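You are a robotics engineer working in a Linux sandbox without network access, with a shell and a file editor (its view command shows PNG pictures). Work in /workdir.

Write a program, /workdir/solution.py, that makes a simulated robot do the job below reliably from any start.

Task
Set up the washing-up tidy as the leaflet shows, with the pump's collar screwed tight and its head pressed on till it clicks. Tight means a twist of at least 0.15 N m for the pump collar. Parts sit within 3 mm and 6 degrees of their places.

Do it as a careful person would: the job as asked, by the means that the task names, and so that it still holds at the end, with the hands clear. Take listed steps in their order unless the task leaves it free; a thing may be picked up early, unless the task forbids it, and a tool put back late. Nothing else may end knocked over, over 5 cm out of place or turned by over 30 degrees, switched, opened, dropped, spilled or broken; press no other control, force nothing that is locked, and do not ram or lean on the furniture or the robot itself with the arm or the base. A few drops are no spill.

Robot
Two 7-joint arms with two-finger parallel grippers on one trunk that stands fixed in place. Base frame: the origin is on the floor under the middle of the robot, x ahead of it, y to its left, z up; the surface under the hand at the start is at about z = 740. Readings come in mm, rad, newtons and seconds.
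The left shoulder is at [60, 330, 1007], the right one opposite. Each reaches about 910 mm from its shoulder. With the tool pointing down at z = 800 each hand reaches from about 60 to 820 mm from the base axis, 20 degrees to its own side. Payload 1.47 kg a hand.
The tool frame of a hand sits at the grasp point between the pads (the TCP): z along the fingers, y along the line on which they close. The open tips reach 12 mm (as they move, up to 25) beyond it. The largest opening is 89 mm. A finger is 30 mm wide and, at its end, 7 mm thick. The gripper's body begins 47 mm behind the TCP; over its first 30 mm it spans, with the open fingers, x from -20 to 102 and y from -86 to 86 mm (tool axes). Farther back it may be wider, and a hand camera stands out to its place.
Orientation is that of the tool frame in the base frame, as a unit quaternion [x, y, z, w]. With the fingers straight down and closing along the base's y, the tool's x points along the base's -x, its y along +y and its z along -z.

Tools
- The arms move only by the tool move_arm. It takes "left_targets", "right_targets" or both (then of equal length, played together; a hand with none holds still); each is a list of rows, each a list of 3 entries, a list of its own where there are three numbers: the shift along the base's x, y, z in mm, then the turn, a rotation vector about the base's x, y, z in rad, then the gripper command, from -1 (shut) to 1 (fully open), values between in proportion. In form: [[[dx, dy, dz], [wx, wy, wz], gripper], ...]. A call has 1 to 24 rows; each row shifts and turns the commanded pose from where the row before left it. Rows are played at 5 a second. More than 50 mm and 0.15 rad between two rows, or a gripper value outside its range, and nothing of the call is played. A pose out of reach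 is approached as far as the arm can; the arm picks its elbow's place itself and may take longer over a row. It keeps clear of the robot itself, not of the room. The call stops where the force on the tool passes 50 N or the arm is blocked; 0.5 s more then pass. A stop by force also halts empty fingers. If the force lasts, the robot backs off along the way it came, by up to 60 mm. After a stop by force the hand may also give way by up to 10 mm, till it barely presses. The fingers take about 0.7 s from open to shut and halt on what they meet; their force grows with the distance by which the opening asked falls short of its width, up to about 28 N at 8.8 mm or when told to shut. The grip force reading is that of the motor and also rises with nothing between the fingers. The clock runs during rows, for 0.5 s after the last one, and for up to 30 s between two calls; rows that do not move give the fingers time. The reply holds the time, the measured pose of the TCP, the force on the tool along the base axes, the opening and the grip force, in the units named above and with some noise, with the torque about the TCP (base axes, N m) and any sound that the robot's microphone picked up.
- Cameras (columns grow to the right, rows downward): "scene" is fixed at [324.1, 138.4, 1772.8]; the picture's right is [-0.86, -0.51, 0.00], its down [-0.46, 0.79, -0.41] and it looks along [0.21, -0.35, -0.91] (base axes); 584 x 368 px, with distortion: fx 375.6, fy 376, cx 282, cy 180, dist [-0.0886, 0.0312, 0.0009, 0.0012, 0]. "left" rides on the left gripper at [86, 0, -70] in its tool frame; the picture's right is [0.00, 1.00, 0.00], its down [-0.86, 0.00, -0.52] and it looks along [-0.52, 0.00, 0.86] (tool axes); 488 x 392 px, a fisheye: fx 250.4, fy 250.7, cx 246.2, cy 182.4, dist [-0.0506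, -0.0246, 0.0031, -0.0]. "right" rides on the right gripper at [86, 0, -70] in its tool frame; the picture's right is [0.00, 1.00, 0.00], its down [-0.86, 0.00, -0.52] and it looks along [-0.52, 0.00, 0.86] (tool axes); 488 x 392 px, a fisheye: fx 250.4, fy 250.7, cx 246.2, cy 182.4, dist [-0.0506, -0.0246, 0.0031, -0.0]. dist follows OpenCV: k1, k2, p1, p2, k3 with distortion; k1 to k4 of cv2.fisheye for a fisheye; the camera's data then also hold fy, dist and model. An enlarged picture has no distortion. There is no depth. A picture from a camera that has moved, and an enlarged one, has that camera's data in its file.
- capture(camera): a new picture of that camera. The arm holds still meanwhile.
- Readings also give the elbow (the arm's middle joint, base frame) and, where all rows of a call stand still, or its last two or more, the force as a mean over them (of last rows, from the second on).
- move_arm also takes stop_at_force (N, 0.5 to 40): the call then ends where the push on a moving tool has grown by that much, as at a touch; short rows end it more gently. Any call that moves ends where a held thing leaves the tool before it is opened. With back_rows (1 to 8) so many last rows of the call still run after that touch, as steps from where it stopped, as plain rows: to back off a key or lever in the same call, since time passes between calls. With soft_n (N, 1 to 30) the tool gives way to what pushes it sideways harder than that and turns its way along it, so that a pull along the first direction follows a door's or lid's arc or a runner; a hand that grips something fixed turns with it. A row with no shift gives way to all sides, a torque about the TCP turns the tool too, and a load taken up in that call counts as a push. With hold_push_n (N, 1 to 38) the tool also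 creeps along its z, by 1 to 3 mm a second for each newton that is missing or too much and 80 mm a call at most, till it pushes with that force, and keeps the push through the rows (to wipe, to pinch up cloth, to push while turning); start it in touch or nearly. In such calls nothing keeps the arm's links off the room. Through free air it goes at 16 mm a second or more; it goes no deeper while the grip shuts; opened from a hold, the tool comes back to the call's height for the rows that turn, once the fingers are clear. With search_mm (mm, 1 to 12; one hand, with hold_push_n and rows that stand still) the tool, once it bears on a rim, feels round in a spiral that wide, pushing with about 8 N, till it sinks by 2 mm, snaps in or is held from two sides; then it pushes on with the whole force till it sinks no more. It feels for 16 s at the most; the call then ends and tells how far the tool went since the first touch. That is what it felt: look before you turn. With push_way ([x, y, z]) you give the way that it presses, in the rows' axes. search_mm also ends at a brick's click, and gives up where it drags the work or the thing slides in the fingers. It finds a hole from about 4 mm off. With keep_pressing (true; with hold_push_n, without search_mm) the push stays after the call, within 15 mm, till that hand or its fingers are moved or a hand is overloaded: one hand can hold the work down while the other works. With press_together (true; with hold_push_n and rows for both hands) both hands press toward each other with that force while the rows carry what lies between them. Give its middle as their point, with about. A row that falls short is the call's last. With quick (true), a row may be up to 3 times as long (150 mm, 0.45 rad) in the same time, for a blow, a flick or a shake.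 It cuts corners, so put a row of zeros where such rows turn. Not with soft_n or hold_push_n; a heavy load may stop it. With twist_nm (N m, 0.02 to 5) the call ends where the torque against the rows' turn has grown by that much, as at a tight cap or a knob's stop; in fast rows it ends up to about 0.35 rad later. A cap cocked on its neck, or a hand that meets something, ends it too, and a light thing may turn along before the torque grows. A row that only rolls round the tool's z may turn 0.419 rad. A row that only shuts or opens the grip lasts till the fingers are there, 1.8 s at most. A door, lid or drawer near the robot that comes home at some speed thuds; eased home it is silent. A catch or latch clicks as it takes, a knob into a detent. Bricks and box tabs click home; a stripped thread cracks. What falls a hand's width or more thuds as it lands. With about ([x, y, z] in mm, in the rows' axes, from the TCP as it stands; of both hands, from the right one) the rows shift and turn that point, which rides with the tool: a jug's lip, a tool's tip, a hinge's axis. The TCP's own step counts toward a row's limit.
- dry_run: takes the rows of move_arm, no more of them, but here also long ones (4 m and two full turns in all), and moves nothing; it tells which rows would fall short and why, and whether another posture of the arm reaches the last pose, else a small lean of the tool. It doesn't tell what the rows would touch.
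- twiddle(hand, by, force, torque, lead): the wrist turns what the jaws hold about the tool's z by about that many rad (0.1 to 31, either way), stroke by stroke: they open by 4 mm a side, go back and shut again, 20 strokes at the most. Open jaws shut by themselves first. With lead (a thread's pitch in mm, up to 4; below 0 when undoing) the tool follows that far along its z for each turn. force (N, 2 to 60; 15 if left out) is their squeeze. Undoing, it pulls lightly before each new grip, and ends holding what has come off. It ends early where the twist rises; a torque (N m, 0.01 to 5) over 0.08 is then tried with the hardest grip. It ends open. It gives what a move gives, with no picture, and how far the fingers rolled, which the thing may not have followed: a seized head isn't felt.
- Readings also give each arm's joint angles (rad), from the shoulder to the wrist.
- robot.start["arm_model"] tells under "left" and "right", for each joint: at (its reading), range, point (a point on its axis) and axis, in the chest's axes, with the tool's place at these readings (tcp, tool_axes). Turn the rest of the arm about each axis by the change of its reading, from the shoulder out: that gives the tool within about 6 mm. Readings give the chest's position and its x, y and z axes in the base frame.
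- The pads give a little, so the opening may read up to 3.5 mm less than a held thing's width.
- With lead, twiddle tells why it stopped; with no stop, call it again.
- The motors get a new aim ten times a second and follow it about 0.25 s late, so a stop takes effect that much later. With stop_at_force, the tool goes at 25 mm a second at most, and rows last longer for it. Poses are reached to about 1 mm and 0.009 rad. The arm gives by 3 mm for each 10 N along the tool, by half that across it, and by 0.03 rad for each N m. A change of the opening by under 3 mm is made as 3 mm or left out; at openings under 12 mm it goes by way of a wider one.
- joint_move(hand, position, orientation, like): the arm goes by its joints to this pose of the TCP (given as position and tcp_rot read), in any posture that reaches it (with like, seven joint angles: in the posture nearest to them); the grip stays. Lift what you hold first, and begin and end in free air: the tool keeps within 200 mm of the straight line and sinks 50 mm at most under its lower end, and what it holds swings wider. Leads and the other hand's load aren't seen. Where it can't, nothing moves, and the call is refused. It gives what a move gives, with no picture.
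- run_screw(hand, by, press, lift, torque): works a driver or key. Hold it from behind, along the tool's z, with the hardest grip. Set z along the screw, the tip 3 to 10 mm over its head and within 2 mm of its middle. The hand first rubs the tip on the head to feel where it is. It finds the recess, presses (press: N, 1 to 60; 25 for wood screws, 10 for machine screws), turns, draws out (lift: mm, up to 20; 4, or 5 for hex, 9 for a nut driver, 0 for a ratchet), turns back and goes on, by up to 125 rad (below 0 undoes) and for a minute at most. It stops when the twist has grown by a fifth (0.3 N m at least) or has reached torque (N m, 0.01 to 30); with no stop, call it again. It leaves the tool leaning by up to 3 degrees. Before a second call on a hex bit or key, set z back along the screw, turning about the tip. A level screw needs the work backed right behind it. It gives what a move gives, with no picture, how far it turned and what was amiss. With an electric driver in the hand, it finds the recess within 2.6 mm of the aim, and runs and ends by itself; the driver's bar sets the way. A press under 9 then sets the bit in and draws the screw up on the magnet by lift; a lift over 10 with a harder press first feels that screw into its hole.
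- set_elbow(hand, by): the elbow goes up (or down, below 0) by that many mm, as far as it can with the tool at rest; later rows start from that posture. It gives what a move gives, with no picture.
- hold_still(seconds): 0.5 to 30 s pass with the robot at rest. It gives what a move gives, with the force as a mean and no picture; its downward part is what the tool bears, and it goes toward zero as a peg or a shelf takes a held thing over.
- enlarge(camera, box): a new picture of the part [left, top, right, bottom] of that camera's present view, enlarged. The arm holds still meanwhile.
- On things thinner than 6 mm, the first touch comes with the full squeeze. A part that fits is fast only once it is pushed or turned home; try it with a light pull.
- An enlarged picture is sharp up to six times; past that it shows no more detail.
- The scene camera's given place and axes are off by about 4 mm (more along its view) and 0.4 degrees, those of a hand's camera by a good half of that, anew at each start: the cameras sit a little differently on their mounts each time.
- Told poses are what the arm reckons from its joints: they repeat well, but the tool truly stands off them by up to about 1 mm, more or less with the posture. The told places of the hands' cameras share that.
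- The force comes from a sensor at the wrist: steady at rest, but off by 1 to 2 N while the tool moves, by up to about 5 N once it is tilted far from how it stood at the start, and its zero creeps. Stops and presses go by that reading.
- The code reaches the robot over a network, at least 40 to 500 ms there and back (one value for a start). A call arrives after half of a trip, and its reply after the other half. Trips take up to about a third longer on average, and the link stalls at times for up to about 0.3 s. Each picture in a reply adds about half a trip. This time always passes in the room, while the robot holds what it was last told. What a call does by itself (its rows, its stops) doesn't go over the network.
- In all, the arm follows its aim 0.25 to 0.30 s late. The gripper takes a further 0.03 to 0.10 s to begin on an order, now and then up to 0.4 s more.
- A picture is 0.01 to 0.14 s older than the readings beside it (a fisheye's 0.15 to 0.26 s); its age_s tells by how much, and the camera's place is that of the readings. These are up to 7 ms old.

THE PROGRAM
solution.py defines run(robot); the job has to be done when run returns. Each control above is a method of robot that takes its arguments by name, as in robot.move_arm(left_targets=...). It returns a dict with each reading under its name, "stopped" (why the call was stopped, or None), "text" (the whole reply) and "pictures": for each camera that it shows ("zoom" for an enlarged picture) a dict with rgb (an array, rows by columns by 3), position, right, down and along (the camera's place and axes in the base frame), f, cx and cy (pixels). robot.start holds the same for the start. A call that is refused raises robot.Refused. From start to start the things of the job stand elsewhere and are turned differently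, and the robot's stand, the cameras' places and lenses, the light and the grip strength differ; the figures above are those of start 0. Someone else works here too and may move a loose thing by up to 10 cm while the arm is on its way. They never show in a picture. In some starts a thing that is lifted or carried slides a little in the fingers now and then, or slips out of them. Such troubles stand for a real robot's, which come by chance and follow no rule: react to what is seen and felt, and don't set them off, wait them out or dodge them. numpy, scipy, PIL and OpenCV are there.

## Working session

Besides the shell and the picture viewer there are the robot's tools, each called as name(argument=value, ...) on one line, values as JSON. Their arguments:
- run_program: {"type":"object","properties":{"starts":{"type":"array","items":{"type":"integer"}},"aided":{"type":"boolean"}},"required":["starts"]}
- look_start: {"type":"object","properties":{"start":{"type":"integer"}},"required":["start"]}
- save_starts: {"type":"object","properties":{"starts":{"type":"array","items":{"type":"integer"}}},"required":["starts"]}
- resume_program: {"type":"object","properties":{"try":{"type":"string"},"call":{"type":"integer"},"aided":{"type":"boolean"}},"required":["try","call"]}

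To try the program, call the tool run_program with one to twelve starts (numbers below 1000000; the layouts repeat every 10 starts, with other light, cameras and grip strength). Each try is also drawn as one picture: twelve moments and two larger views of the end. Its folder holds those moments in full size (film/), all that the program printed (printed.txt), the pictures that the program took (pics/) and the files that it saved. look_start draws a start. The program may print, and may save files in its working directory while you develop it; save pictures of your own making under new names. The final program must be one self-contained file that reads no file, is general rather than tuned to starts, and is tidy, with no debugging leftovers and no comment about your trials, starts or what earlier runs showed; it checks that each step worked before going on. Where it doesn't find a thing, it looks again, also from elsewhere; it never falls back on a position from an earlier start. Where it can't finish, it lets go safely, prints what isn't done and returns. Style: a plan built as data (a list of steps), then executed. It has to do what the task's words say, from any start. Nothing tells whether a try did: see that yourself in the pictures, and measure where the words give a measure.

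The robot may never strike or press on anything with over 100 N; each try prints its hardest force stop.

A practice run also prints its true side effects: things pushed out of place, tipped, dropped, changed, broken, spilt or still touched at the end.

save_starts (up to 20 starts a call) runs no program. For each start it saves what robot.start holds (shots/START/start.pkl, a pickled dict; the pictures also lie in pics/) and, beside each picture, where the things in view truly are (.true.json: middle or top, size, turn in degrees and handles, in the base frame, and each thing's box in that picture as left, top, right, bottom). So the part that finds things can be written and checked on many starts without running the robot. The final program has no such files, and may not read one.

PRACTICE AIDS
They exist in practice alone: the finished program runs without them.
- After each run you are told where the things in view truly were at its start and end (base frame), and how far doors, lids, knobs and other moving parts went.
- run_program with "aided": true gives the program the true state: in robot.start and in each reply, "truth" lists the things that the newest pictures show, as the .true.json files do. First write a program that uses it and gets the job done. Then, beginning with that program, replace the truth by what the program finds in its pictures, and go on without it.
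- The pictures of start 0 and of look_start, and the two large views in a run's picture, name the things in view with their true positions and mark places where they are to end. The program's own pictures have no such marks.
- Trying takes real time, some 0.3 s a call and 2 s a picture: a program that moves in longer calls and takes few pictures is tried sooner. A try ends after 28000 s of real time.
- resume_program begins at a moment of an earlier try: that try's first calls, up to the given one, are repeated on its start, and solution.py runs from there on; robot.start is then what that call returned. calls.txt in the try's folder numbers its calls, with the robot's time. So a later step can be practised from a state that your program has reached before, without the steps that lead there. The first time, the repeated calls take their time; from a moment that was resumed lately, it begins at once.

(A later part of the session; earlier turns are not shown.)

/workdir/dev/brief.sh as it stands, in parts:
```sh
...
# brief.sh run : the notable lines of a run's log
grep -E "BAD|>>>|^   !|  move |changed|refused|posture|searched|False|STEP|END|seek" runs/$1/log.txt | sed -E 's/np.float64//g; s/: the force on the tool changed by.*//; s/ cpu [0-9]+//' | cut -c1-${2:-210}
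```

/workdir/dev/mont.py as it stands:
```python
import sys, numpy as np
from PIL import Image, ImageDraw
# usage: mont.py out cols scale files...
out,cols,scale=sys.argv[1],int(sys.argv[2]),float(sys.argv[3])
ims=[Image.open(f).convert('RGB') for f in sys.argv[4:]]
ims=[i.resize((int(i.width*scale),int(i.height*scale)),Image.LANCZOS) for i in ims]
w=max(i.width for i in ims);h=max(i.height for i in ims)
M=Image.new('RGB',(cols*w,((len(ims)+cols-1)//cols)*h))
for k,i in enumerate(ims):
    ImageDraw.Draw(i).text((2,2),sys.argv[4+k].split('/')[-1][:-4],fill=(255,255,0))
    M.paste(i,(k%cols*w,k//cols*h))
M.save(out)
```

```bash
cd /workdir; sed -n '/STEP 7/,$p' runs/020_start28/log.txt | sed -E 's/np.float64//g; s/: the force on the tool changed by.*//; s/ cpu [0-9]+//; s/share .*moved/moved/; s/\{.*//' | cut -c1-170 | head -150
```

```text
STEP 7 press the pump head on till it clicks call 542 t 954.4
  move pump head right cost 12.4 w 7 flaw 6.0 set down | tilt 15 az 19 cam 109 -> tilt 15 az 45 cam 135 at [529.  78. 753.] up [0. 0. 1.]
   [91] pump head mid [ 663.8 -203.2  759.9] tilt 0.0 yaw 109.3 score 0.69 [0.73 0.68] moved 1.8 
   gripped 7.2 of 6.6 off [ 0.1  0.1 -0.6] force [0.  0.  0.1]
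   [92] pump head mid [ 663.  -203.   785.8] tilt 1.0 yaw 108.0 score 0.69 [0.77 0.59] moved 1.1 
  move pump head right cost 6.2 w 7 flaw 6.0 set down | tilt 15 az 19 cam 109 -> tilt 15 az 43 cam 136 at [529.  78. 753.] up [0. 0. 1.]
   ! call 561 t 992 joint_move  stopped (right hand): the held thing left the tool; the commanded pose is now the measured one  
>>> press the pump head on till it clicks: the pump head slipped out of the fingers
  seek pump head [([314.0, -208.0, 753.0], (0.46)), ([328.0, -214.0, 758.0], (0.43)), ([312.0, -206.0, 750.0], (0.42))]
   [93] BAD pump head mid [ 313.6 -211.7  753.8] tilt 90.0 yaw 160.3 score 0.11 [0.11 0.11] moved -1.0 
   [94] pump head mid [ 686.3 -183.4  775.7] tilt 88.3 yaw -4.1 score 0.66 [0.64 0.7 ] moved -1.0 
  move pump head right cost 17.7 w 0 flaw 0.0 drag | tilt 54 az 60 cam -30 -> tilt 54 az 60 cam -30 at [ 643. -264.  759.] up [-0.1 -1.   0. ]
   [95] pump head mid [ 685.5 -183.8  776.1] tilt 88.3 yaw -4.3 score 0.68 [0.66 0.74] moved 1.0 
   bears at [ 0.4 -0.2  0.3  0.2 -0.2 -0.3] force [0.5 0.2 1.3]
  seek pump head [([675.0, -224.0, 760.0], (0.39)), ([677.0, -225.0, 760.0], (0.37)), ([677.0, -223.0, 760.0], (0.24))]
   [96] pump head mid [ 675.  -222.7  759.5] tilt 179.9 yaw -86.4 score 0.67 [0.73 0.62] moved -1.0 
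  move pump head right cost 90.9 w 22 flaw 2.0 set down | tilt 15 az -11 cam 169 -> tilt 75 az -44 cam -60 at [497.  86. 765.] up [ 0.7 -0.7  0. ]
   [97] pump head mid [ 675.1 -224.4  760.1] tilt 180.0 yaw -86.5 score 0.68 [0.65 0.73] moved 1.8 
   gripped 23.2 of 22.5 off [ 0.5 -0.1  0. ] force [ 0.2 -0.2  0.4]
   [98] pump head mid [ 675.4 -223.6  805.7] tilt 177.3 yaw -83.7 score 0.73 [0.78 0.73] moved 1.0 
  move pump head right cost 88.1 w 22 flaw 2.0 set down | tilt 15 az -11 cam 169 -> tilt 75 az -41 cam -66 at [497.  86. 765.] up [ 0.7 -0.7  0. ]
   bears at [-0.1  0.2 -4.6  0.  -0.1  0.4] force [0.1 0.1 1.1]
  move pump head right cost 18.6 w 22 flaw 2.0 set down | tilt 4 az 44 cam -45 -> tilt 4 az 180 cam 90 at [534.  79. 765.] up [0. 1. 0.]
   [99] pump head mid [517.   91.8 757.7] tilt 89.9 yaw 46.4 score 0.79 [0.8 0.8] moved 1.5 
   gripped 22.0 of 22.5 off [ 0.  -0.5 -0.1] force [ 0.2 -0.3  0.6]
   [100] pump head mid [518.   92.3 783.8] tilt 89.3 yaw 46.9 score 0.84 [0.87 0.84] moved 1.2 
  move pump head right cost 16.0 w 22 flaw 2.0 set down | tilt 4 az 50 cam -43 -> tilt 4 az -168 cam 90 at [534.  79. 765.] up [0. 1. 0.]
   bears at [ 0.2  0.1 -3.9  0.1  0.2  0. ] force [ 0.2 -0.3  1. ]
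  move pump head left cost 18.3 w 22 flaw 2.0 set down | tilt 4 az 179 cam 90 -> tilt 4 az 180 cam 90 at [534.  79. 765.] up [0. 1. 0.]
   [101] pump head mid [517.2  92.7 757.4] tilt 89.8 yaw 179.1 score 0.69 [0.65 0.75] moved 2.6 
   gripped 22.0 of 22.5 off [-0.2 -0.  -0.6] force [-0.1 -0.8 -0.7]
   [102] pump head mid [517.8  93.4 783.6] tilt 88.9 yaw 179.5 score 0.60 [0.42 0.74] moved 1.1 
  move pump head left cost 16.0 w 22 flaw 2.0 set down | tilt 4 az 175 cam 89 -> tilt 5 az -171 cam 90 at [534.  79. 765.] up [0. 1. 0.]
   bears at [-0.2  0.5 -3.7 -0.1  0.1  0.1] force [ 0.  -1.  -0.7]
  move pump head left cost 18.2 w 22 flaw 2.0 set down | tilt 4 az -179 cam 90 -> tilt 4 az 180 cam 90 at [534.  79. 765.] up [0. 1. 0.]
   [103] pump head mid [517.   90.4 757.7] tilt 89.9 yaw 178.6 score 0.72 [0.67 0.78] moved 1.0 
   gripped 22.9 of 22.5 off [0.7 0.1 1.1] force [-0.4 -0.5  0.4]
   [104] pump head mid [518.2  90.3 781.9] tilt 88.4 yaw 179.2 score 0.61 [0.41 0.76] moved 1.8 
  move pump head left cost 16.0 w 22 flaw 2.0 set down | tilt 4 az 177 cam 89 -> tilt 5 az -164 cam 89 at [534.  79. 765.] up [0. 1. 0.]
   bears at [ 0.3 -0.4 -3.8  0.   0.   0.1] force [-0.4 -0.5 -0.4]
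  move pump head left cost 18.3 w 22 flaw 2.0 set down | tilt 4 az 180 cam 90 -> tilt 4 az 180 cam 90 at [534.  79. 765.] up [0. 1. 0.]
   [105] pump head mid [517.1  89.4 757.8] tilt 89.9 yaw 179.0 score 0.70 [0.68 0.74] moved 0.7 
   gripped 22.0 of 22.5 off [ 0.6  0.4 -0.6] force [-0.6 -0.7 -1. ]
   [106] pump head mid [518.7  90.4 783. ] tilt 88.1 yaw 178.4 score 0.64 [0.52 0.74] moved 2.2 
  move pump head left cost 16.0 w 22 flaw 2.0 set down | tilt 4 az 180 cam 89 -> tilt 4 az -153 cam 91 at [534.  79. 765.] up [0. 1. 0.]
   bears at [-0.   0.1 -4.2  0.3  0.4  0.4] force [-0.3 -0.5 -0.4]
>>> press the pump head on till it clicks: the pump head does not get to its place
  move pump head left cost 18.4 w 22 flaw 2.0 set down | tilt 4 az 176 cam 90 -> tilt 4 az 180 cam 90 at [534.  79. 765.] up [0. 1. 0.]
   [107] pump head mid [515.6  90.5 757.5] tilt 89.9 yaw 179.9 score 0.69 [0.64 0.75] moved 0.8 
   gripped 22.0 of 22.5 off [ 0.  -0.5  0.7] force [-0.2  0.1  1.2]
   [108] pump head mid [516.7  91.1 782.1] tilt 88.1 yaw 179.1 score 0.62 [0.44 0.75] moved 1.4 
  move pump head left cost 16.0 w 22 flaw 2.0 set down | tilt 4 az -177 cam 90 -> tilt 6 az -157 cam 90 at [534.  79. 765.] up [0. 1. 0.]
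   bears at [0.7 0.  0.6 0.  0.1 0.1] force [-0.2 -0.8 -1.2]
  move pump head left cost 9.7 w 22 flaw 2.0 seat | tilt 69 az -98 cam -52 -> tilt 22 az -150 cam 30 at [562. -57. 903.] up [0. 0. 1.]
   [109] pump head mid [518.5  89.3 757.6] tilt 89.9 yaw -177.9 score 0.68 [0.66 0.72] moved 5.3 
   changed [ 1.45 -0.87 -5.07  0.    0.    0.04]
  move pump head left cost 18.5 w 22 flaw 2.0 set down | tilt 4 az -180 cam 92 -> tilt 4 az 180 cam 90 at [534.  79. 765.] up [0. 1. 0.]
   [110] pump head mid [518.5  89.1 757.7] tilt 89.9 yaw -178.3 score 0.69 [0.66 0.74] moved 0.2 
   gripped 22.0 of 22.5 off [ 1.1  0.2 -0.1] force [-0.4 -0.8 -0.5]
   [111] pump head mid [520.4  90.1 783.3] tilt 88.4 yaw -178.6 score 0.62 [0.45 0.76] moved 2.4 
  move pump head left cost 16.0 w 22 flaw 2.0 set down | tilt 4 az 178 cam 92 -> tilt 5 az -166 cam 90 at [534.  79. 765.] up [0. 1. 0.]
   bears at [-0.   0.7 -4.1  0.  -0.2 -0.1] force [-0.2 -0.8 -0.2]
  move pump head left cost 18.3 w 22 flaw 2.0 set down | tilt 4 az 179 cam 90 -> tilt 4 az 180 cam 90 at [534.  79. 765.] up [0. 1. 0.]
   [112] pump head mid [517.1  90.7 757.8] tilt 89.9 yaw 179.0 score 0.71 [0.68 0.75] moved 0.6 
   gripped 22.0 of 22.5 off [ 0.3 -0.1  0.5] force [-0.1 -0.8 -0.4]
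   [113] pump head mid [518.4  91.8 782.5] tilt 88.4 yaw 178.8 score 0.58 [0.4  0.73] moved 1.9 
  move pump head left cost 16.0 w 22 flaw 2.0 set down | tilt 4 az 177 cam 89 -> tilt 6 az -166 cam 90 at [534.  79. 765.] up [0. 1. 0.]
   bears at [-0.2  0.1 -3.9 -0.2 -0.2 -0.2] force [-0.2 -1.  -0.3]
  move pump head left cost 18.3 w 22 flaw 2.0 set down | tilt 4 az -178 cam 90 -> tilt 4 az 180 cam 90 at [534.  79. 765.] up [0. 1. 0.]
   [114] pump head mid [516.6  90.1 757.7] tilt 89.9 yaw 178.7 score 0.70 [0.67 0.75] moved 0.5 
   gripped 22.0 of 22.5 off [ 0.4 -0.  -0.4] force [-0.5 -0.9 -0.4]
   [115] pump head mid [518.5  91.1 783.4] tilt 87.9 yaw 178.6 score 0.57 [0.4  0.71] moved 2.0 
  move pump head left cost 16.0 w 22 flaw 2.0 set down | tilt 4 az 173 cam 89 -> tilt 5 az -160 cam 90 at [534.  79. 765.] up [0. 1. 0.]
   bears at [ 0.2  0.  -4.3 -0.1 -0.   0.1] force [ 0.2 -0.7 -1.1]
  move pump head left cost 18.4 w 22 flaw 2.0 set down | tilt 4 az -178 cam 90 -> tilt 4 az 180 cam 90 at [534.  79. 765.] up [0. 1. 0.]
   [116] pump head mid [517.1  89.8 757.7] tilt 89.9 yaw 178.3 score 0.70 [0.67 0.74] moved 0.5 
   gripped 22.0 of 22.5 off [ 0.2 -0.8  1. ] force [ 0.2 -1.  -0.2]
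   [117] pump head mid [518.2  90.1 782.5] tilt 88.1 yaw 178.9 score 0.64 [0.5  0.76] moved 1.7 
  move pump head left cost 16.0 w 22 flaw 2.0 set down | tilt 4 az 177 cam 88 -> tilt 5 az -161 cam 89 at [534.  79. 765.] up [0. 1. 0.]
   bears at [-0.6  0.  -4.3 -0.1  0.1 -0.1] force [-0.1 -0.9 -0.1]
>>> press the pump head on till it clicks: the pump head does not get to its place
  move pump head left cost 18.4 w 22 flaw 2.0 set down | tilt 4 az -178 cam 90 -> tilt 4 az 180 cam 90 at [534.  79. 765.] up [0. 1. 0.]
   [118] pump head mid [515.3  90.  757.4] tilt 89.9 yaw 178.9 score 0.68 [0.65 0.73] moved 0.7 
   gripped 22.0 of 22.5 off [ 0.3 -0.2  1.5] force [ 0.3 -1.4  1.4]
   [119] pump head mid [516.5  90.4 781.9] tilt 88.7 yaw 179.5 score 0.63 [0.43 0.77] moved 1.4 
  move pump head left cost 16.0 w 22 flaw 2.0 set down | tilt 4 az 175 cam 89 -> tilt 6 az -170 cam 90 at [534.  79. 765.] up [0. 1. 0.]
   bears at [ 0.7 -0.4 -4.   0.7 -0.2 -0.3] force [ 0.  -0.6 -0.1]
  move pump head left cost 18.3 w 22 flaw 2.0 set down | tilt 4 az 170 cam 90 -> tilt 4 az 180 cam 90 at [534.  79. 765.] up [0. 1. 0.]
   [120] pump head mid [517.5  90.1 757.7] tilt 89.9 yaw 177.8 score 0.71 [0.68 0.75] moved 0.5 
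   gripped 22.0 of 22.5 off [ 0.3 -0.3 -0.2] force [-0.5 -0.8 -0.6]
   [121] pump head mid [518.8  90.8 782.8] tilt 88.8 yaw 177.4 score 0.63 [0.46 0.76] moved 1.6 
  move pump head left cost 16.0 w 22 flaw 2.0 set down | tilt 4 az 178 cam 88 -> tilt 5 az -165 cam 91 at [534.  79. 765.] up [0. 1. 0.]
   bears at [ 0.6  0.2 -4.   0.1 -0.  -0.1] force [ 0.1 -1.  -0.8]
  move pump head left cost 18.3 w 22 flaw 2.0 set down | tilt 4 az 179 cam 90 -> tilt 4 az 180 cam 90 at [534.  79. 765.] up [0. 1. 0.]
   [122] pump head mid [517.7  90.  757.8] tilt 89.9 yaw 179.4 score 0.71 [0.69 0.75] moved 0.8 
   gripped 22.0 of 22.5 off [ 0.1 -0.2 -0.4] force [-0.3 -0.9  0.1]
   [123] pump head mid [519.2  91.  783.1] tilt 88.8 yaw 179.0 score 0.62 [0.44 0.75] moved 1.5 
  move pump head left cost 16.0 w 22 flaw 2.0 set down | tilt 4 az 177 cam 90 -> tilt 5 az -168 cam 90 at [534.  79. 765.] up [0. 1. 0.]
   bears at [ 0.6 -0.8 -4.3  0.2  0.  -0.3] force [ 0.8 -0.7 -0.6]
  move pump head left cost 18.4 w 22 flaw 2.0 set down | tilt 4 az 177 cam 90 -> tilt 4 az 180 cam 90 at [534.  79. 765.] up [0. 1. 0.]
   [124] pump head mid [517.4  89.2 757.8] tilt 89.9 yaw 178.8 score 0.71 [0.68 0.76] moved 0.5 
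   gripped 22.0 of 22.5 off [ 0.1  0.2 -0.6] force [-0.1 -0.7 -0.9]
   [125] pump head mid [518.5  89.7 782.8] tilt 88.6 yaw 179.0 score 0.60 [0.42 0.74] moved 1.5 
  move pump head left cost 16.0 w 22 flaw 2.0 set down | tilt 4 az 176 cam 89 -> tilt 6 az -168 cam 90 at [534.  79. 765.] up [0. 1. 0.]
   bears at [ 0.5 -0.2 -4.3  0.1  0.  -0.2] force [-0.1 -0.7  0.2]
  move pump head left cost 18.4 w 22 flaw 2.0 set down | tilt 4 az 179 cam 90 -> tilt 4 az 180 cam 90 at [534.  79. 765.] up [0. 1. 0.]
   [126] pump head mid [517.8  89.7 757.7] tilt 89.9 yaw 178.5 score 0.71 [0.69 0.75] moved 0.9 
   gripped 22.0 of 22.5 off [-0.1 -0.   0.5] force [ 0.3 -0.6 -0.1]
   [127] pump head mid [519.2  90.7 782.3] tilt 88.6 yaw 178.8 score 0.62 [0.42 0.77] moved 1.0 
  move pump head left cost 16.0 w 22 flaw 2.0 set down | tilt 4 az 177 cam 89 -> tilt 5 az -166 cam 90 at [534.  79. 765.] up [0. 1. 0.]
   bears at [ 0.4  0.5 -4.1  0.1 -0.2 -0.1] force [ 0.3 -1.1 -0.2]
  move pump head left cost 18.3 w 22 flaw 2.0 set down | tilt 4 az 179 cam 90 -> tilt 4 az 180 cam 90 at [534.  79. 765.] up [0. 1. 0.]
   [128] pump head mid [517.2  90.6 757.8] tilt 89.9 yaw 177.9 score 0.71 [0.69 0.76] moved 0.3 
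   gripped 22.9 of 22.5 off [-0.   0.8  0.6] force [-0.2 -1.2 -0.5]
   [129] pump head mid [517.7  90.9 783.9] tilt 88.4 yaw 179.1 score 0.59 [0.38 0.75] moved 0.7 
  move pump head left cost 16.0 w 22 flaw 2.0 set down | tilt 4 az 175 cam 88 -> tilt 4 az -162 cam 89 at [534.  79. 765.] up [0. 1. 0.]
   bears at [ 0.4  0.1 -3.7  0.2 -0.2 -0.1] force [ 0.4 -1.  -0.1]
>>> press the pump head on till it clicks: the pump head does not get to its place
  move pump head left cost 18.2 w 22 flaw 2.0 set down | tilt 4 az 177 cam 90 -> tilt 4 az 180 cam 90 at [534.  79. 765.] up [0. 1. 0.]
   [130] pump head mid [517.2  89.8 757.3] tilt 89.9 yaw 178.3 score 0.68 [0.65 0.73] moved 1.2 
   gripped 22.9 of 22.5 off [ 0.2  1.5 -0.1] force [ 0.3 -1.  -0.4]
   [131] pump head mid [518.5  89.5 782.8] tilt 88.5 yaw 179.4 score 0.58 [0.37 0.75] moved 1.3 
  move pump head left cost 16.0 w 22 flaw 2.0 set down | tilt 4 az 175 cam 88 -> tilt 6 az -168 cam 88 at [534.  79. 765.] up [0. 1. 0.]
   bears at [ 0.   0.4 -3.7 -0.3 -0.1  0.1] force [-0.2 -0.8 -0.6]
  move pump head left cost 18.2 w 22 flaw 2.0 set down | tilt 4 az -175 cam 90 -> tilt 4 az 180 cam 90 at [534.  79. 765.] up [0. 1. 0.]
   [132] pump head mid [517.   90.2 757.7] tilt 89.9 yaw 178.3 score 0.71 [0.68 0.76] moved 0.8 
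   gripped 22.0 of 22.5 off [ 0.2  0.2 -0.1] force [ 0.  -1.1 -0.1]
   [133] pump head mid [518.7  91.  783. ] tilt 88.7 yaw 178.5 score 0.69 [0.64 0.75] moved 2.0 
  move pump head left cost 16.0 w 22 flaw 2.0 set down | tilt 4 az 176 cam 88 -> tilt 4 az -165 cam 90 at [534.  79. 765.] up [0. 1. 0.]
   bears at [ 0.2 -0.1 -4.2  0.2  0.   0.2] force [-0.3 -1.4 -0.3]
  move pump head left cost 18.4 w 22 flaw 2.0 set down | tilt 4 az 177 cam 90 -> tilt 4 az 180 cam 90 at [534.  79. 765.] up [0. 1. 0.]
   [134] pump head mid [517.   90.2 757.7] tilt 89.9 yaw 179.2 score 0.70 [0.68 0.75] moved 0.5 
   gripped 22.0 of 22.5 off [ 0.5 -0.5  0.2] force [ 0.3 -0.7 -0.7]
   [135] pump head mid [518.2  90.4 782.7] tilt 88.3 yaw -179.5 score 0.58 [0.37 0.74] moved 1.5 
  move pump head left cost 16.0 w 22 flaw 2.0 set down | tilt 4 az 180 cam 89 -> tilt 6 az -165 cam 88 at [534.  79. 765.] up [0. 1. 0.]
   ! call 981 t 1750 move_arm 6 stopped in row 4 (left hand): the held thing left the tool; the commanded pose is now the measured one  
>>> press the pump head on till it clicks: the pump head slipped out of the fingers
   posture [ 0.94  0.04 -0.    1.87 -0.44  1.21 -0.17] got [ 0.59  0.04  0.35  1.87 -0.45  1.21 -0.16]
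  seek pump head [([517.0, 97.0, 761.0], (0.42)), ([532.0, 104.0, 779.0], (0.27)), ([532.0, 110.0, 779.0], (0.26))]
   [136] pump head mid [518.   96.1 760.5] tilt 179.9 yaw -150.4 score 0.68 [0.68 0.7 ] moved -1.0 
  move pump head left cost 24.4 w 22 flaw 2.0 set down | tilt 68 az 30 cam 30 -> tilt 23 az 135 cam -45 at [524.  82. 765.] up [-0.7  0.7  0. ]
   [137] pump head mid [517.7  96.1 760.4] tilt 179.9 yaw -150.3 score 0.66 [0.67 0.68] moved 0.4 
   gripped 23.2 of 22.5 off [ 0.4 -1.4 -0.9] force [ 0.  -1.1 -0.9]
   [138] pump head mid [517.5  95.4 784.6] tilt 179.1 yaw -151.6 score 0.68 [0.77 0.68] moved 1.4 
  move pump head left cost 84.6 w 22 flaw 2.0 set down | tilt 68 az 30 cam 31 -> tilt 23 az 86 cam -89 at [516.  79. 765.] up [0. 1. 0.]
   bears at [-0.1 -0.3  1.3 -0.   0.  -0.3] force [ 0.3 -1.1 -0.3]
  move pump head left cost 11.1 w 24 flaw 0.7 set down | tilt 30 az -90 cam 90 -> tilt 60 az -135 cam -135 at [504.  78. 753.] up [0. 0. 1.]
   [139] pump head mid [539.   95.  777.6] tilt 88.1 yaw -149.5 score 0.51 [0.54 0.5 ] moved 24.1 
   changed [22.66  5.17 -6.48  0.09 -0.26  0.41]
  move pump head right cost 13.0 w 24 flaw 0.7 set down | tilt 21 az -64 cam 113 -> tilt 67 az 105 cam 105 at [ 537. -352.  753.] up [0. 0. 1.]
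```

```bash
cd /workdir; grep -h "cloth rail mid" runs/019*/log.txt runs/020*/log.txt | grep -v BAD | sed -E 's/share.*moved/moved/; s/\{.*//' | awk '{print}' | cut -c1-120 | tail -62; grep -n "bears at" runs/020_start21/log.txt | tail -5; python3 dev/mont.py /tmp/m.jpg 1 0.8 runs/020_start21/fits/{108,110,112}.jpg
```

```text
   [70] cloth rail mid [ 645.9 -124.9  852. ] tilt 0.8 yaw -90.4 score 0.66 [0.74 0.58] moved 1.4 
   [72] cloth rail mid [ 649.8 -124.2  828.6] tilt 2.2 yaw -90.4 score 0.71 [0.84 0.61] moved 1.4 
   [74] cloth rail mid [ 650.1 -125.   828.2] tilt 2.5 yaw 89.5 score 0.80 [0.78 0.84] moved 0.9 
   [75] cloth rail mid [ 649.8 -125.5  863.2] tilt 2.3 yaw 88.7 score 0.72 [0.7 0.8] moved 0.4 
   [76] cloth rail mid [ 649.3 -123.6  855.5] tilt 1.6 yaw 89.8 score 0.68 [0.67 0.75] moved 3.7 
   [78] cloth rail mid [ 647.1 -125.6  852.3] tilt 0.1 yaw 89.2 score 0.69 [0.66 0.8 ] moved 0.3 
   [80] cloth rail mid [ 648.9 -125.5  828. ] tilt 1.7 yaw 89.5 score 0.83 [0.77 0.9 ] moved 1.2 
   [82] cloth rail mid [ 650.1 -125.5  828.4] tilt 1.4 yaw 89.0 score 0.70 [0.79 0.64] moved 1.2 
   [89] cloth rail mid [ 649.6 -125.   828.4] tilt 1.8 yaw 89.4 score 0.59 [0.51 0.69] moved 0.7 
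   [7] cloth rail mid [703.9  51.7 821.6] tilt 0.2 yaw -89.8 score 0.71 [0.64 0.82] moved -1.0 
   [64] cloth rail mid [704.1  50.9 822.4] tilt 0.9 yaw -90.4 score 0.62 [0.75 0.51] moved 1.2 
   [65] cloth rail mid [704.3  51.3 877.3] tilt 0.5 yaw -90.8 score 0.68 [0.79 0.54] moved 0.5 
   [66] cloth rail mid [597.   25.5 852.2] tilt 0.5 yaw -91.1 score 0.60 [0.63 0.59] moved 1.0 
   [68] cloth rail mid [601.1  25.4 827.5] tilt 2.7 yaw -90.2 score 0.61 [0.65 0.59] moved 3.0 
   [70] cloth rail mid [599.7  25.6 828. ] tilt 4.1 yaw 89.6 score 0.69 [0.54 0.86] moved 1.5 
   [71] cloth rail mid [600.3  25.2 849.7] tilt 2.8 yaw 89.1 score 0.61 [0.65 0.59] moved 3.8 
   [72] cloth rail mid [598.2  25.6 855.3] tilt 0.0 yaw 90.3 score 0.82 [0.84 0.82] moved 3.6 
   [74] cloth rail mid [597.9  26.2 828.3] tilt 0.3 yaw 89.5 score 0.85 [0.85 0.89] moved 1.8 
   [76] cloth rail mid [597.9  25.6 827.8] tilt 0.3 yaw 89.3 score 0.66 [0.57 0.77] moved 0.8 
   [7] cloth rail mid [703.  -49.1 823.1] tilt 0.2 yaw -89.8 score 0.61 [0.66 0.59] moved -1.0 
   [62] cloth rail mid [703.1 -49.3 822.8] tilt 0.7 yaw -89.7 score 0.61 [0.77 0.47] moved 0.3 
   [63] cloth rail mid [703.4 -48.6 878.5] tilt 0.2 yaw -89.3 score 0.67 [0.77 0.53] moved 0.9 
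   [64] cloth rail mid [596.4 -74.5 853. ] tilt 0.4 yaw 90.1 score 0.75 [0.81 0.69] moved 1.1 
   [66] cloth rail mid [594.5 -74.3 828.9] tilt 2.6 yaw 90.1 score 0.70 [0.76 0.66] moved 2.8 
   [68] cloth rail mid [594.4 -74.2 828.7] tilt 2.3 yaw -90.1 score 0.75 [0.71 0.82] moved 0.2 
   [69] cloth rail mid [594.5 -73.9 863.9] tilt 3.2 yaw -90.3 score 0.74 [0.78 0.72] moved 0.6 
   [70] cloth rail mid [595.4 -73.9 852.6] tilt 0.2 yaw 89.9 score 0.80 [0.81 0.83] moved 1.6 
   [72] cloth rail mid [597.6 -73.8 828.2] tilt 0.1 yaw 90.0 score 0.82 [0.8  0.87] moved 0.8 
   [74] cloth rail mid [598.4 -74.3 827.3] tilt 0.2 yaw 90.0 score 0.59 [0.61 0.59] moved 1.3 
   [7] cloth rail mid [705.1   0.8 822.5] tilt 0.3 yaw -89.5 score 0.66 [0.82 0.56] moved -1.0 
   [84] cloth rail mid [704.8   0.8 822.8] tilt 0.3 yaw -89.6 score 0.67 [0.84 0.52] moved 0.4 
   [85] cloth rail mid [704.2   0.4 879.6] tilt 0.2 yaw -89.4 score 0.69 [0.78 0.6 ] moved 1.8 
   [86] cloth rail mid [ 685.1 -546.7  782.5] tilt 132.0 yaw -0.4 score 0.44 [0.23 0.67] moved -1.0 
   [90] cloth rail mid [ 617.  -543.3  768.5] tilt 121.3 yaw 0.4 score 0.56 [0.72 0.42] moved -1.0 
   [92] cloth rail mid [ 679.  -554.7  788.3] tilt 140.6 yaw 0.2 score 0.54 [0.48 0.61] moved -1.0 
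   [94] cloth rail mid [ 700.1 -290.1  782.4] tilt 91.2 yaw 4.5 score 0.56 [0.89 0.23] moved -1.0 
   [95] cloth rail mid [ 719.5 -545.2  785.1] tilt 133.0 yaw 2.1 score 0.44 [0.28 0.62] moved -1.0 
   [97] cloth rail mid [ 685.2 -309.   808.2] tilt 101.7 yaw 159.4 score 0.60 [0.84 0.37] moved 35.3 
   [101] cloth rail mid [ 673.8 -549.1  784.3] tilt 134.6 yaw -0.9 score 0.50 [0.59 0.39] moved -1.0 
   [102] cloth rail mid [ 686.  -555.9  791. ] tilt 90.4 yaw 89.4 score 0.53 [0.31 0.74] moved 15.5 
   [109] cloth rail mid [745.2   3.5 777.6] tilt 123.2 yaw 90.1 score 0.62 [0.69 0.58] moved -1.0 
   [110] cloth rail mid [745.6   7.  773. ] tilt 123.4 yaw 89.8 score 0.61 [0.73 0.42] moved 5.8 
   [111] cloth rail mid [745.3   3.1 777.9] tilt 123.4 yaw 90.1 score 0.70 [0.75 0.63] moved 6.3 
   [112] cloth rail mid [745.2   3.2 777.8] tilt 123.3 yaw 90.0 score 0.69 [0.74 0.65] moved 0.1 
   [113] cloth rail mid [769.4  13.  770.9] tilt 116.0 yaw 89.4 score 0.66 [0.77 0.57] moved -1.0 
   [114] cloth rail mid [768.6  12.6 772.3] tilt 115.8 yaw 89.1 score 0.70 [0.75 0.66] moved 1.7 
   [115] cloth rail mid [772.7  13.6 770.6] tilt 115.5 yaw 88.8 score 0.60 [0.54 0.67] moved -1.0 
   [116] cloth rail mid [769.5  16.1 768.9] tilt 115.9 yaw 88.3 score 0.62 [0.64 0.62] moved 4.4 
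   [117] cloth rail mid [772.1  13.3 770.4] tilt 115.9 yaw 88.8 score 0.70 [0.76 0.65] moved 4.0 
   [7] cloth rail mid [702.7 -97.3 823.4] tilt 1.3 yaw -89.8 score 0.60 [0.59 0.63] moved -1.0 
   [94] cloth rail mid [703.8 -92.5 811.9] tilt 4.8 yaw -89.7 score 0.69 [0.57 0.8 ] moved 12.5 
   [95] cloth rail mid [704.2 -92.9 820. ] tilt 0.6 yaw -89.9 score 0.67 [0.6  0.75] moved 8.1 
   [96] cloth rail mid [704.5 -98.6 824. ] tilt 1.1 yaw -90.0 score 0.68 [0.6  0.75] moved 7.0 
   [97] cloth rail mid [ 704.7 -100.6  825.7] tilt 0.8 yaw -90.0 score 0.71 [0.63 0.8 ] moved 2.6 
   [98] cloth rail mid [704.2 -97.8 878.4] tilt 2.9 yaw 90.3 score 0.80 [0.9  0.74] moved 4.0 
   [105] cloth rail mid [ 790.6 -104.1  784.2] tilt 55.8 yaw 68.9 score 0.56 [0.65 0.49] moved -1.0 
   [107] cloth rail mid [ 789.8 -101.5  785.9] tilt 55.7 yaw -110.7 score 0.56 [0.56 0.59] moved 3.2 
   [108] cloth rail mid [ 789.1 -101.7  841.3] tilt 55.7 yaw -110.6 score 0.61 [0.53 0.73] moved 0.4 
   [109] cloth rail mid [ 599.4 -123.5  852.4] tilt 0.4 yaw -89.8 score 0.70 [0.71 0.71] moved 1.4 
   [111] cloth rail mid [ 598.6 -123.2  828.7] tilt 0.1 yaw -89.6 score 0.70 [0.67 0.76] moved 0.2 
   [113] cloth rail mid [ 598.6 -123.2  828.3] tilt 0.2 yaw -90.0 score 0.63 [0.64 0.64] moved 0.4 
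   [7] cloth rail mid [ 704.6 -150.7  821.7] tilt 0.0 yaw -89.8 score 0.68 [0.85 0.55] moved -1.0 
139:   bears at [ 0.5  0.4  0.2 -0.3 -0.1  0. ] force [ 0.  -0.1  1. ]
161:   bears at [ 0.4  0.3  7.2 -0.5 -0.1 -0. ] force [-0.1  0.2  1.1]
192:   bears at [ 0.9 -0.1  7.9  0.  -0.3 -0.1] force [0.1 0.1 2.4]
259:   bears at [-0.2 -0.1 -9.2 -0.  -0.3  0.4] force [-0.3  0.3  1.2]
264:   bears at [ 0.5 -0.5 -7.7 -0.4  0.2  0.1] force [-0.1 -0.1  1.2]
```

View /tmp/m.jpg

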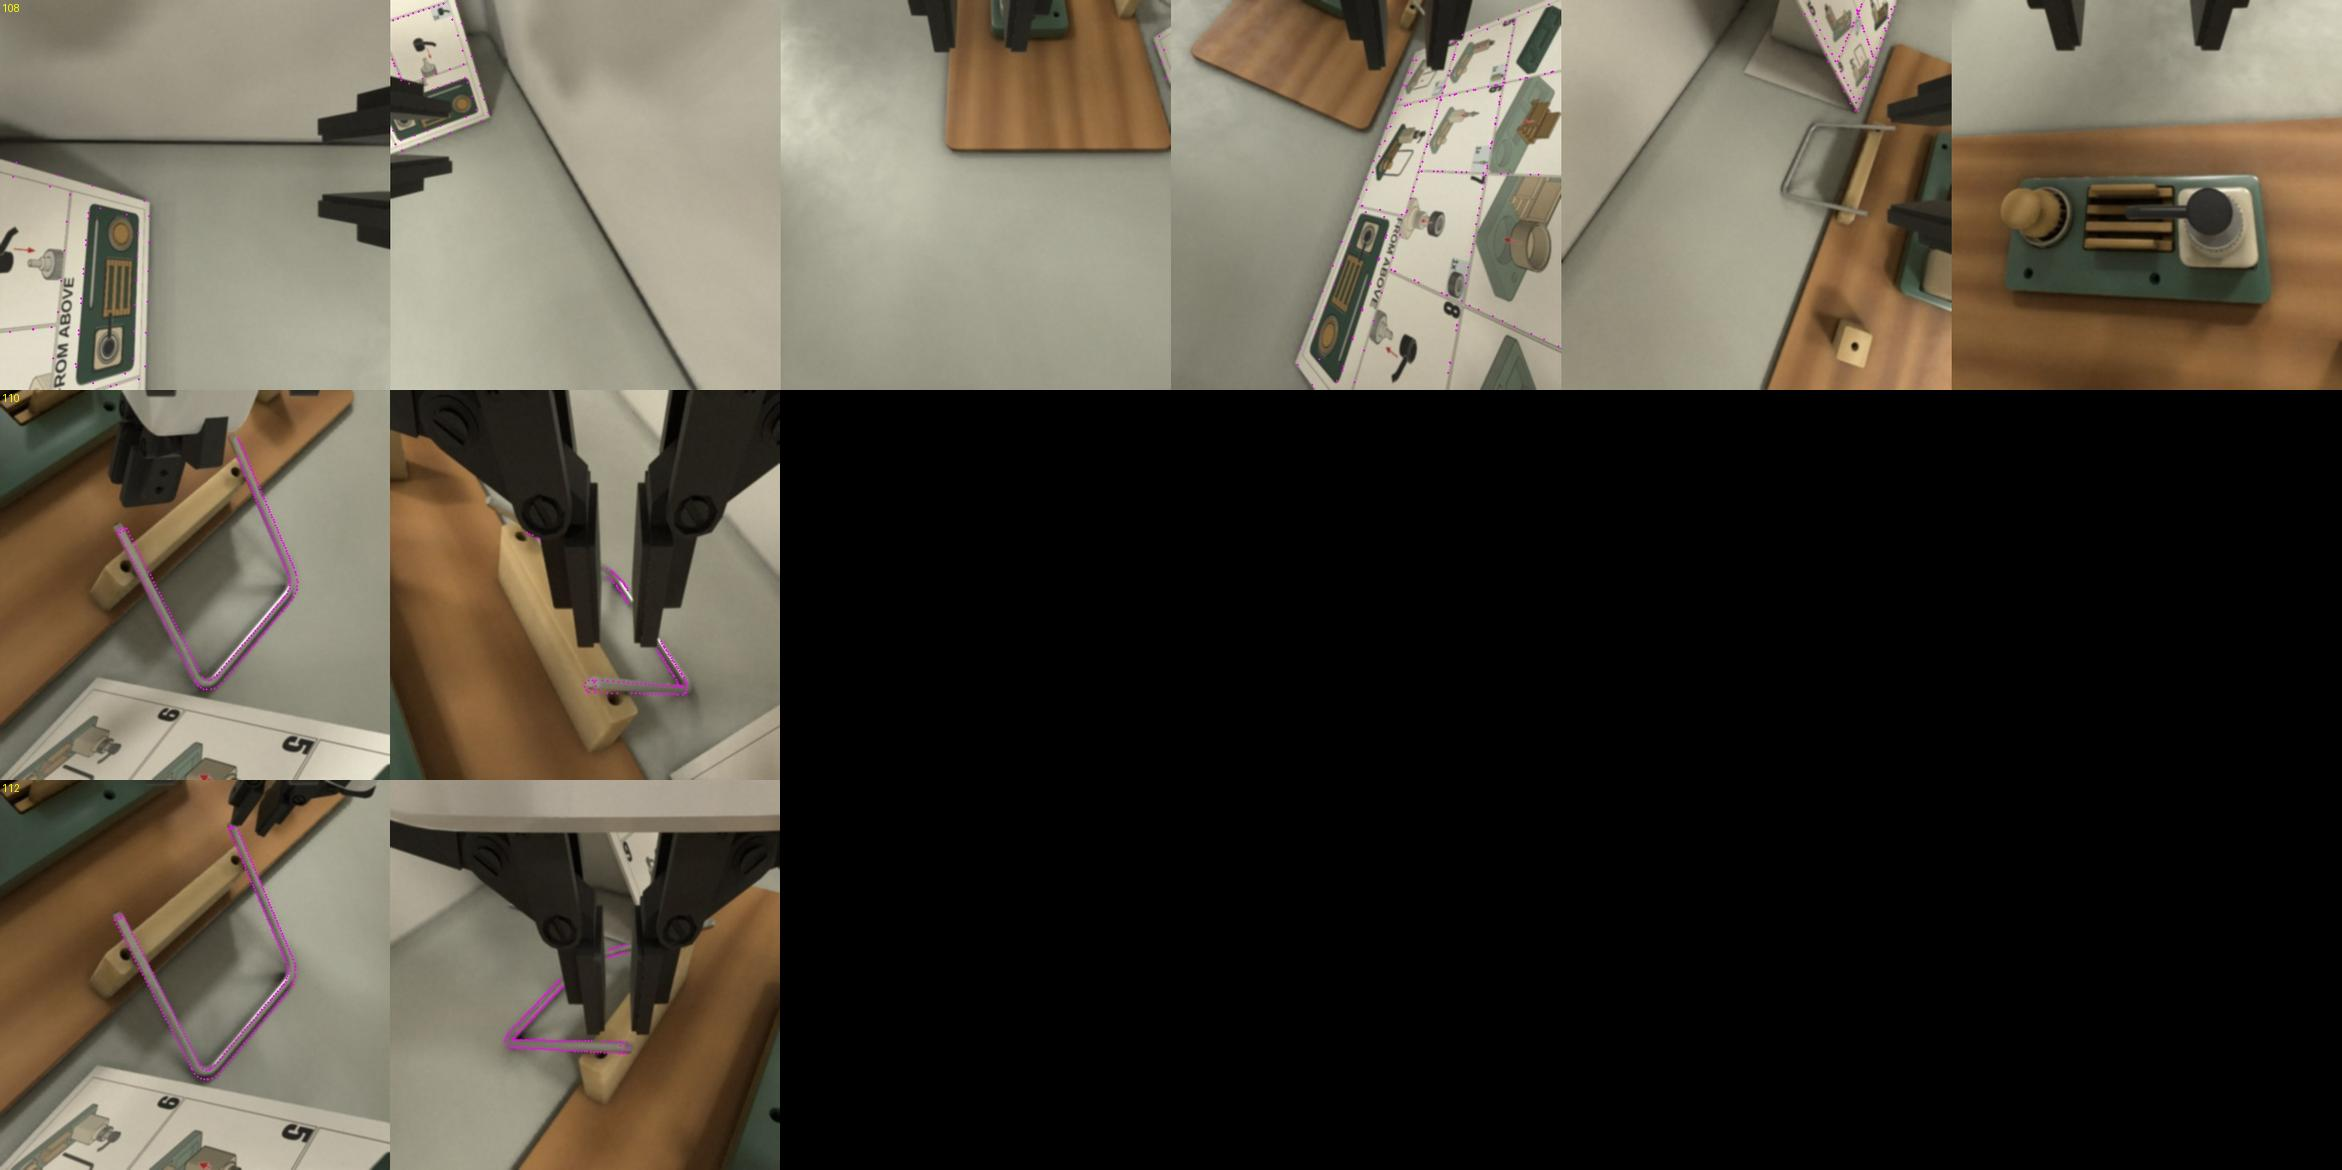

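```bash
cd /workdir; ls; wc -l src/*.py; ls dev runs | head -100
```

```text
dev
old
pics
runs
shots
solution.py
src
start0
   196 src/a_geometry.py
   145 src/b_body.py
   242 src/c_things.py
   257 src/d_vision.py
   219 src/e_search.py
   277 src/f_room.py
   169 src/g_rig.py
   206 src/h_sight.py
   340 src/j_job.py
  2051 total
dev:
base.py
brief.sh
build.py
ed.py
hooks.py
load.py
measure.py
mont.py
offline.py
poses.pkl
rect.py
shapes.py
sim.py
t_colour.py
t_cover.py
t_plan.py
t_prof.py
t_refit.py
t_route.py
t_search.py
t_see.py
t_see2.py
t_seq.py
t_why.py
x1.py
x2.py
x_drop.py

runs:
002_start0
003_start1
004_start1
006_start0
006_start2
006_start8
007_start1
008_start1
009_start1
010_start1
011_start1
012_start1
013_start0
013_start4
014_start0
014_start4
015_start1
015_start10
015_start12
015_start17
015_start18
015_start2
015_start3
015_start5
015_start6
015_start7
015_start8
015_start9
016_start1
017_start0
017_start2
017_start3
017_start4
018_start0
018_start2
018_start3
018_start4
019_start20
019_start23
019_start25
019_start26
019_start27
020_start21
020_start22
020_start28
```

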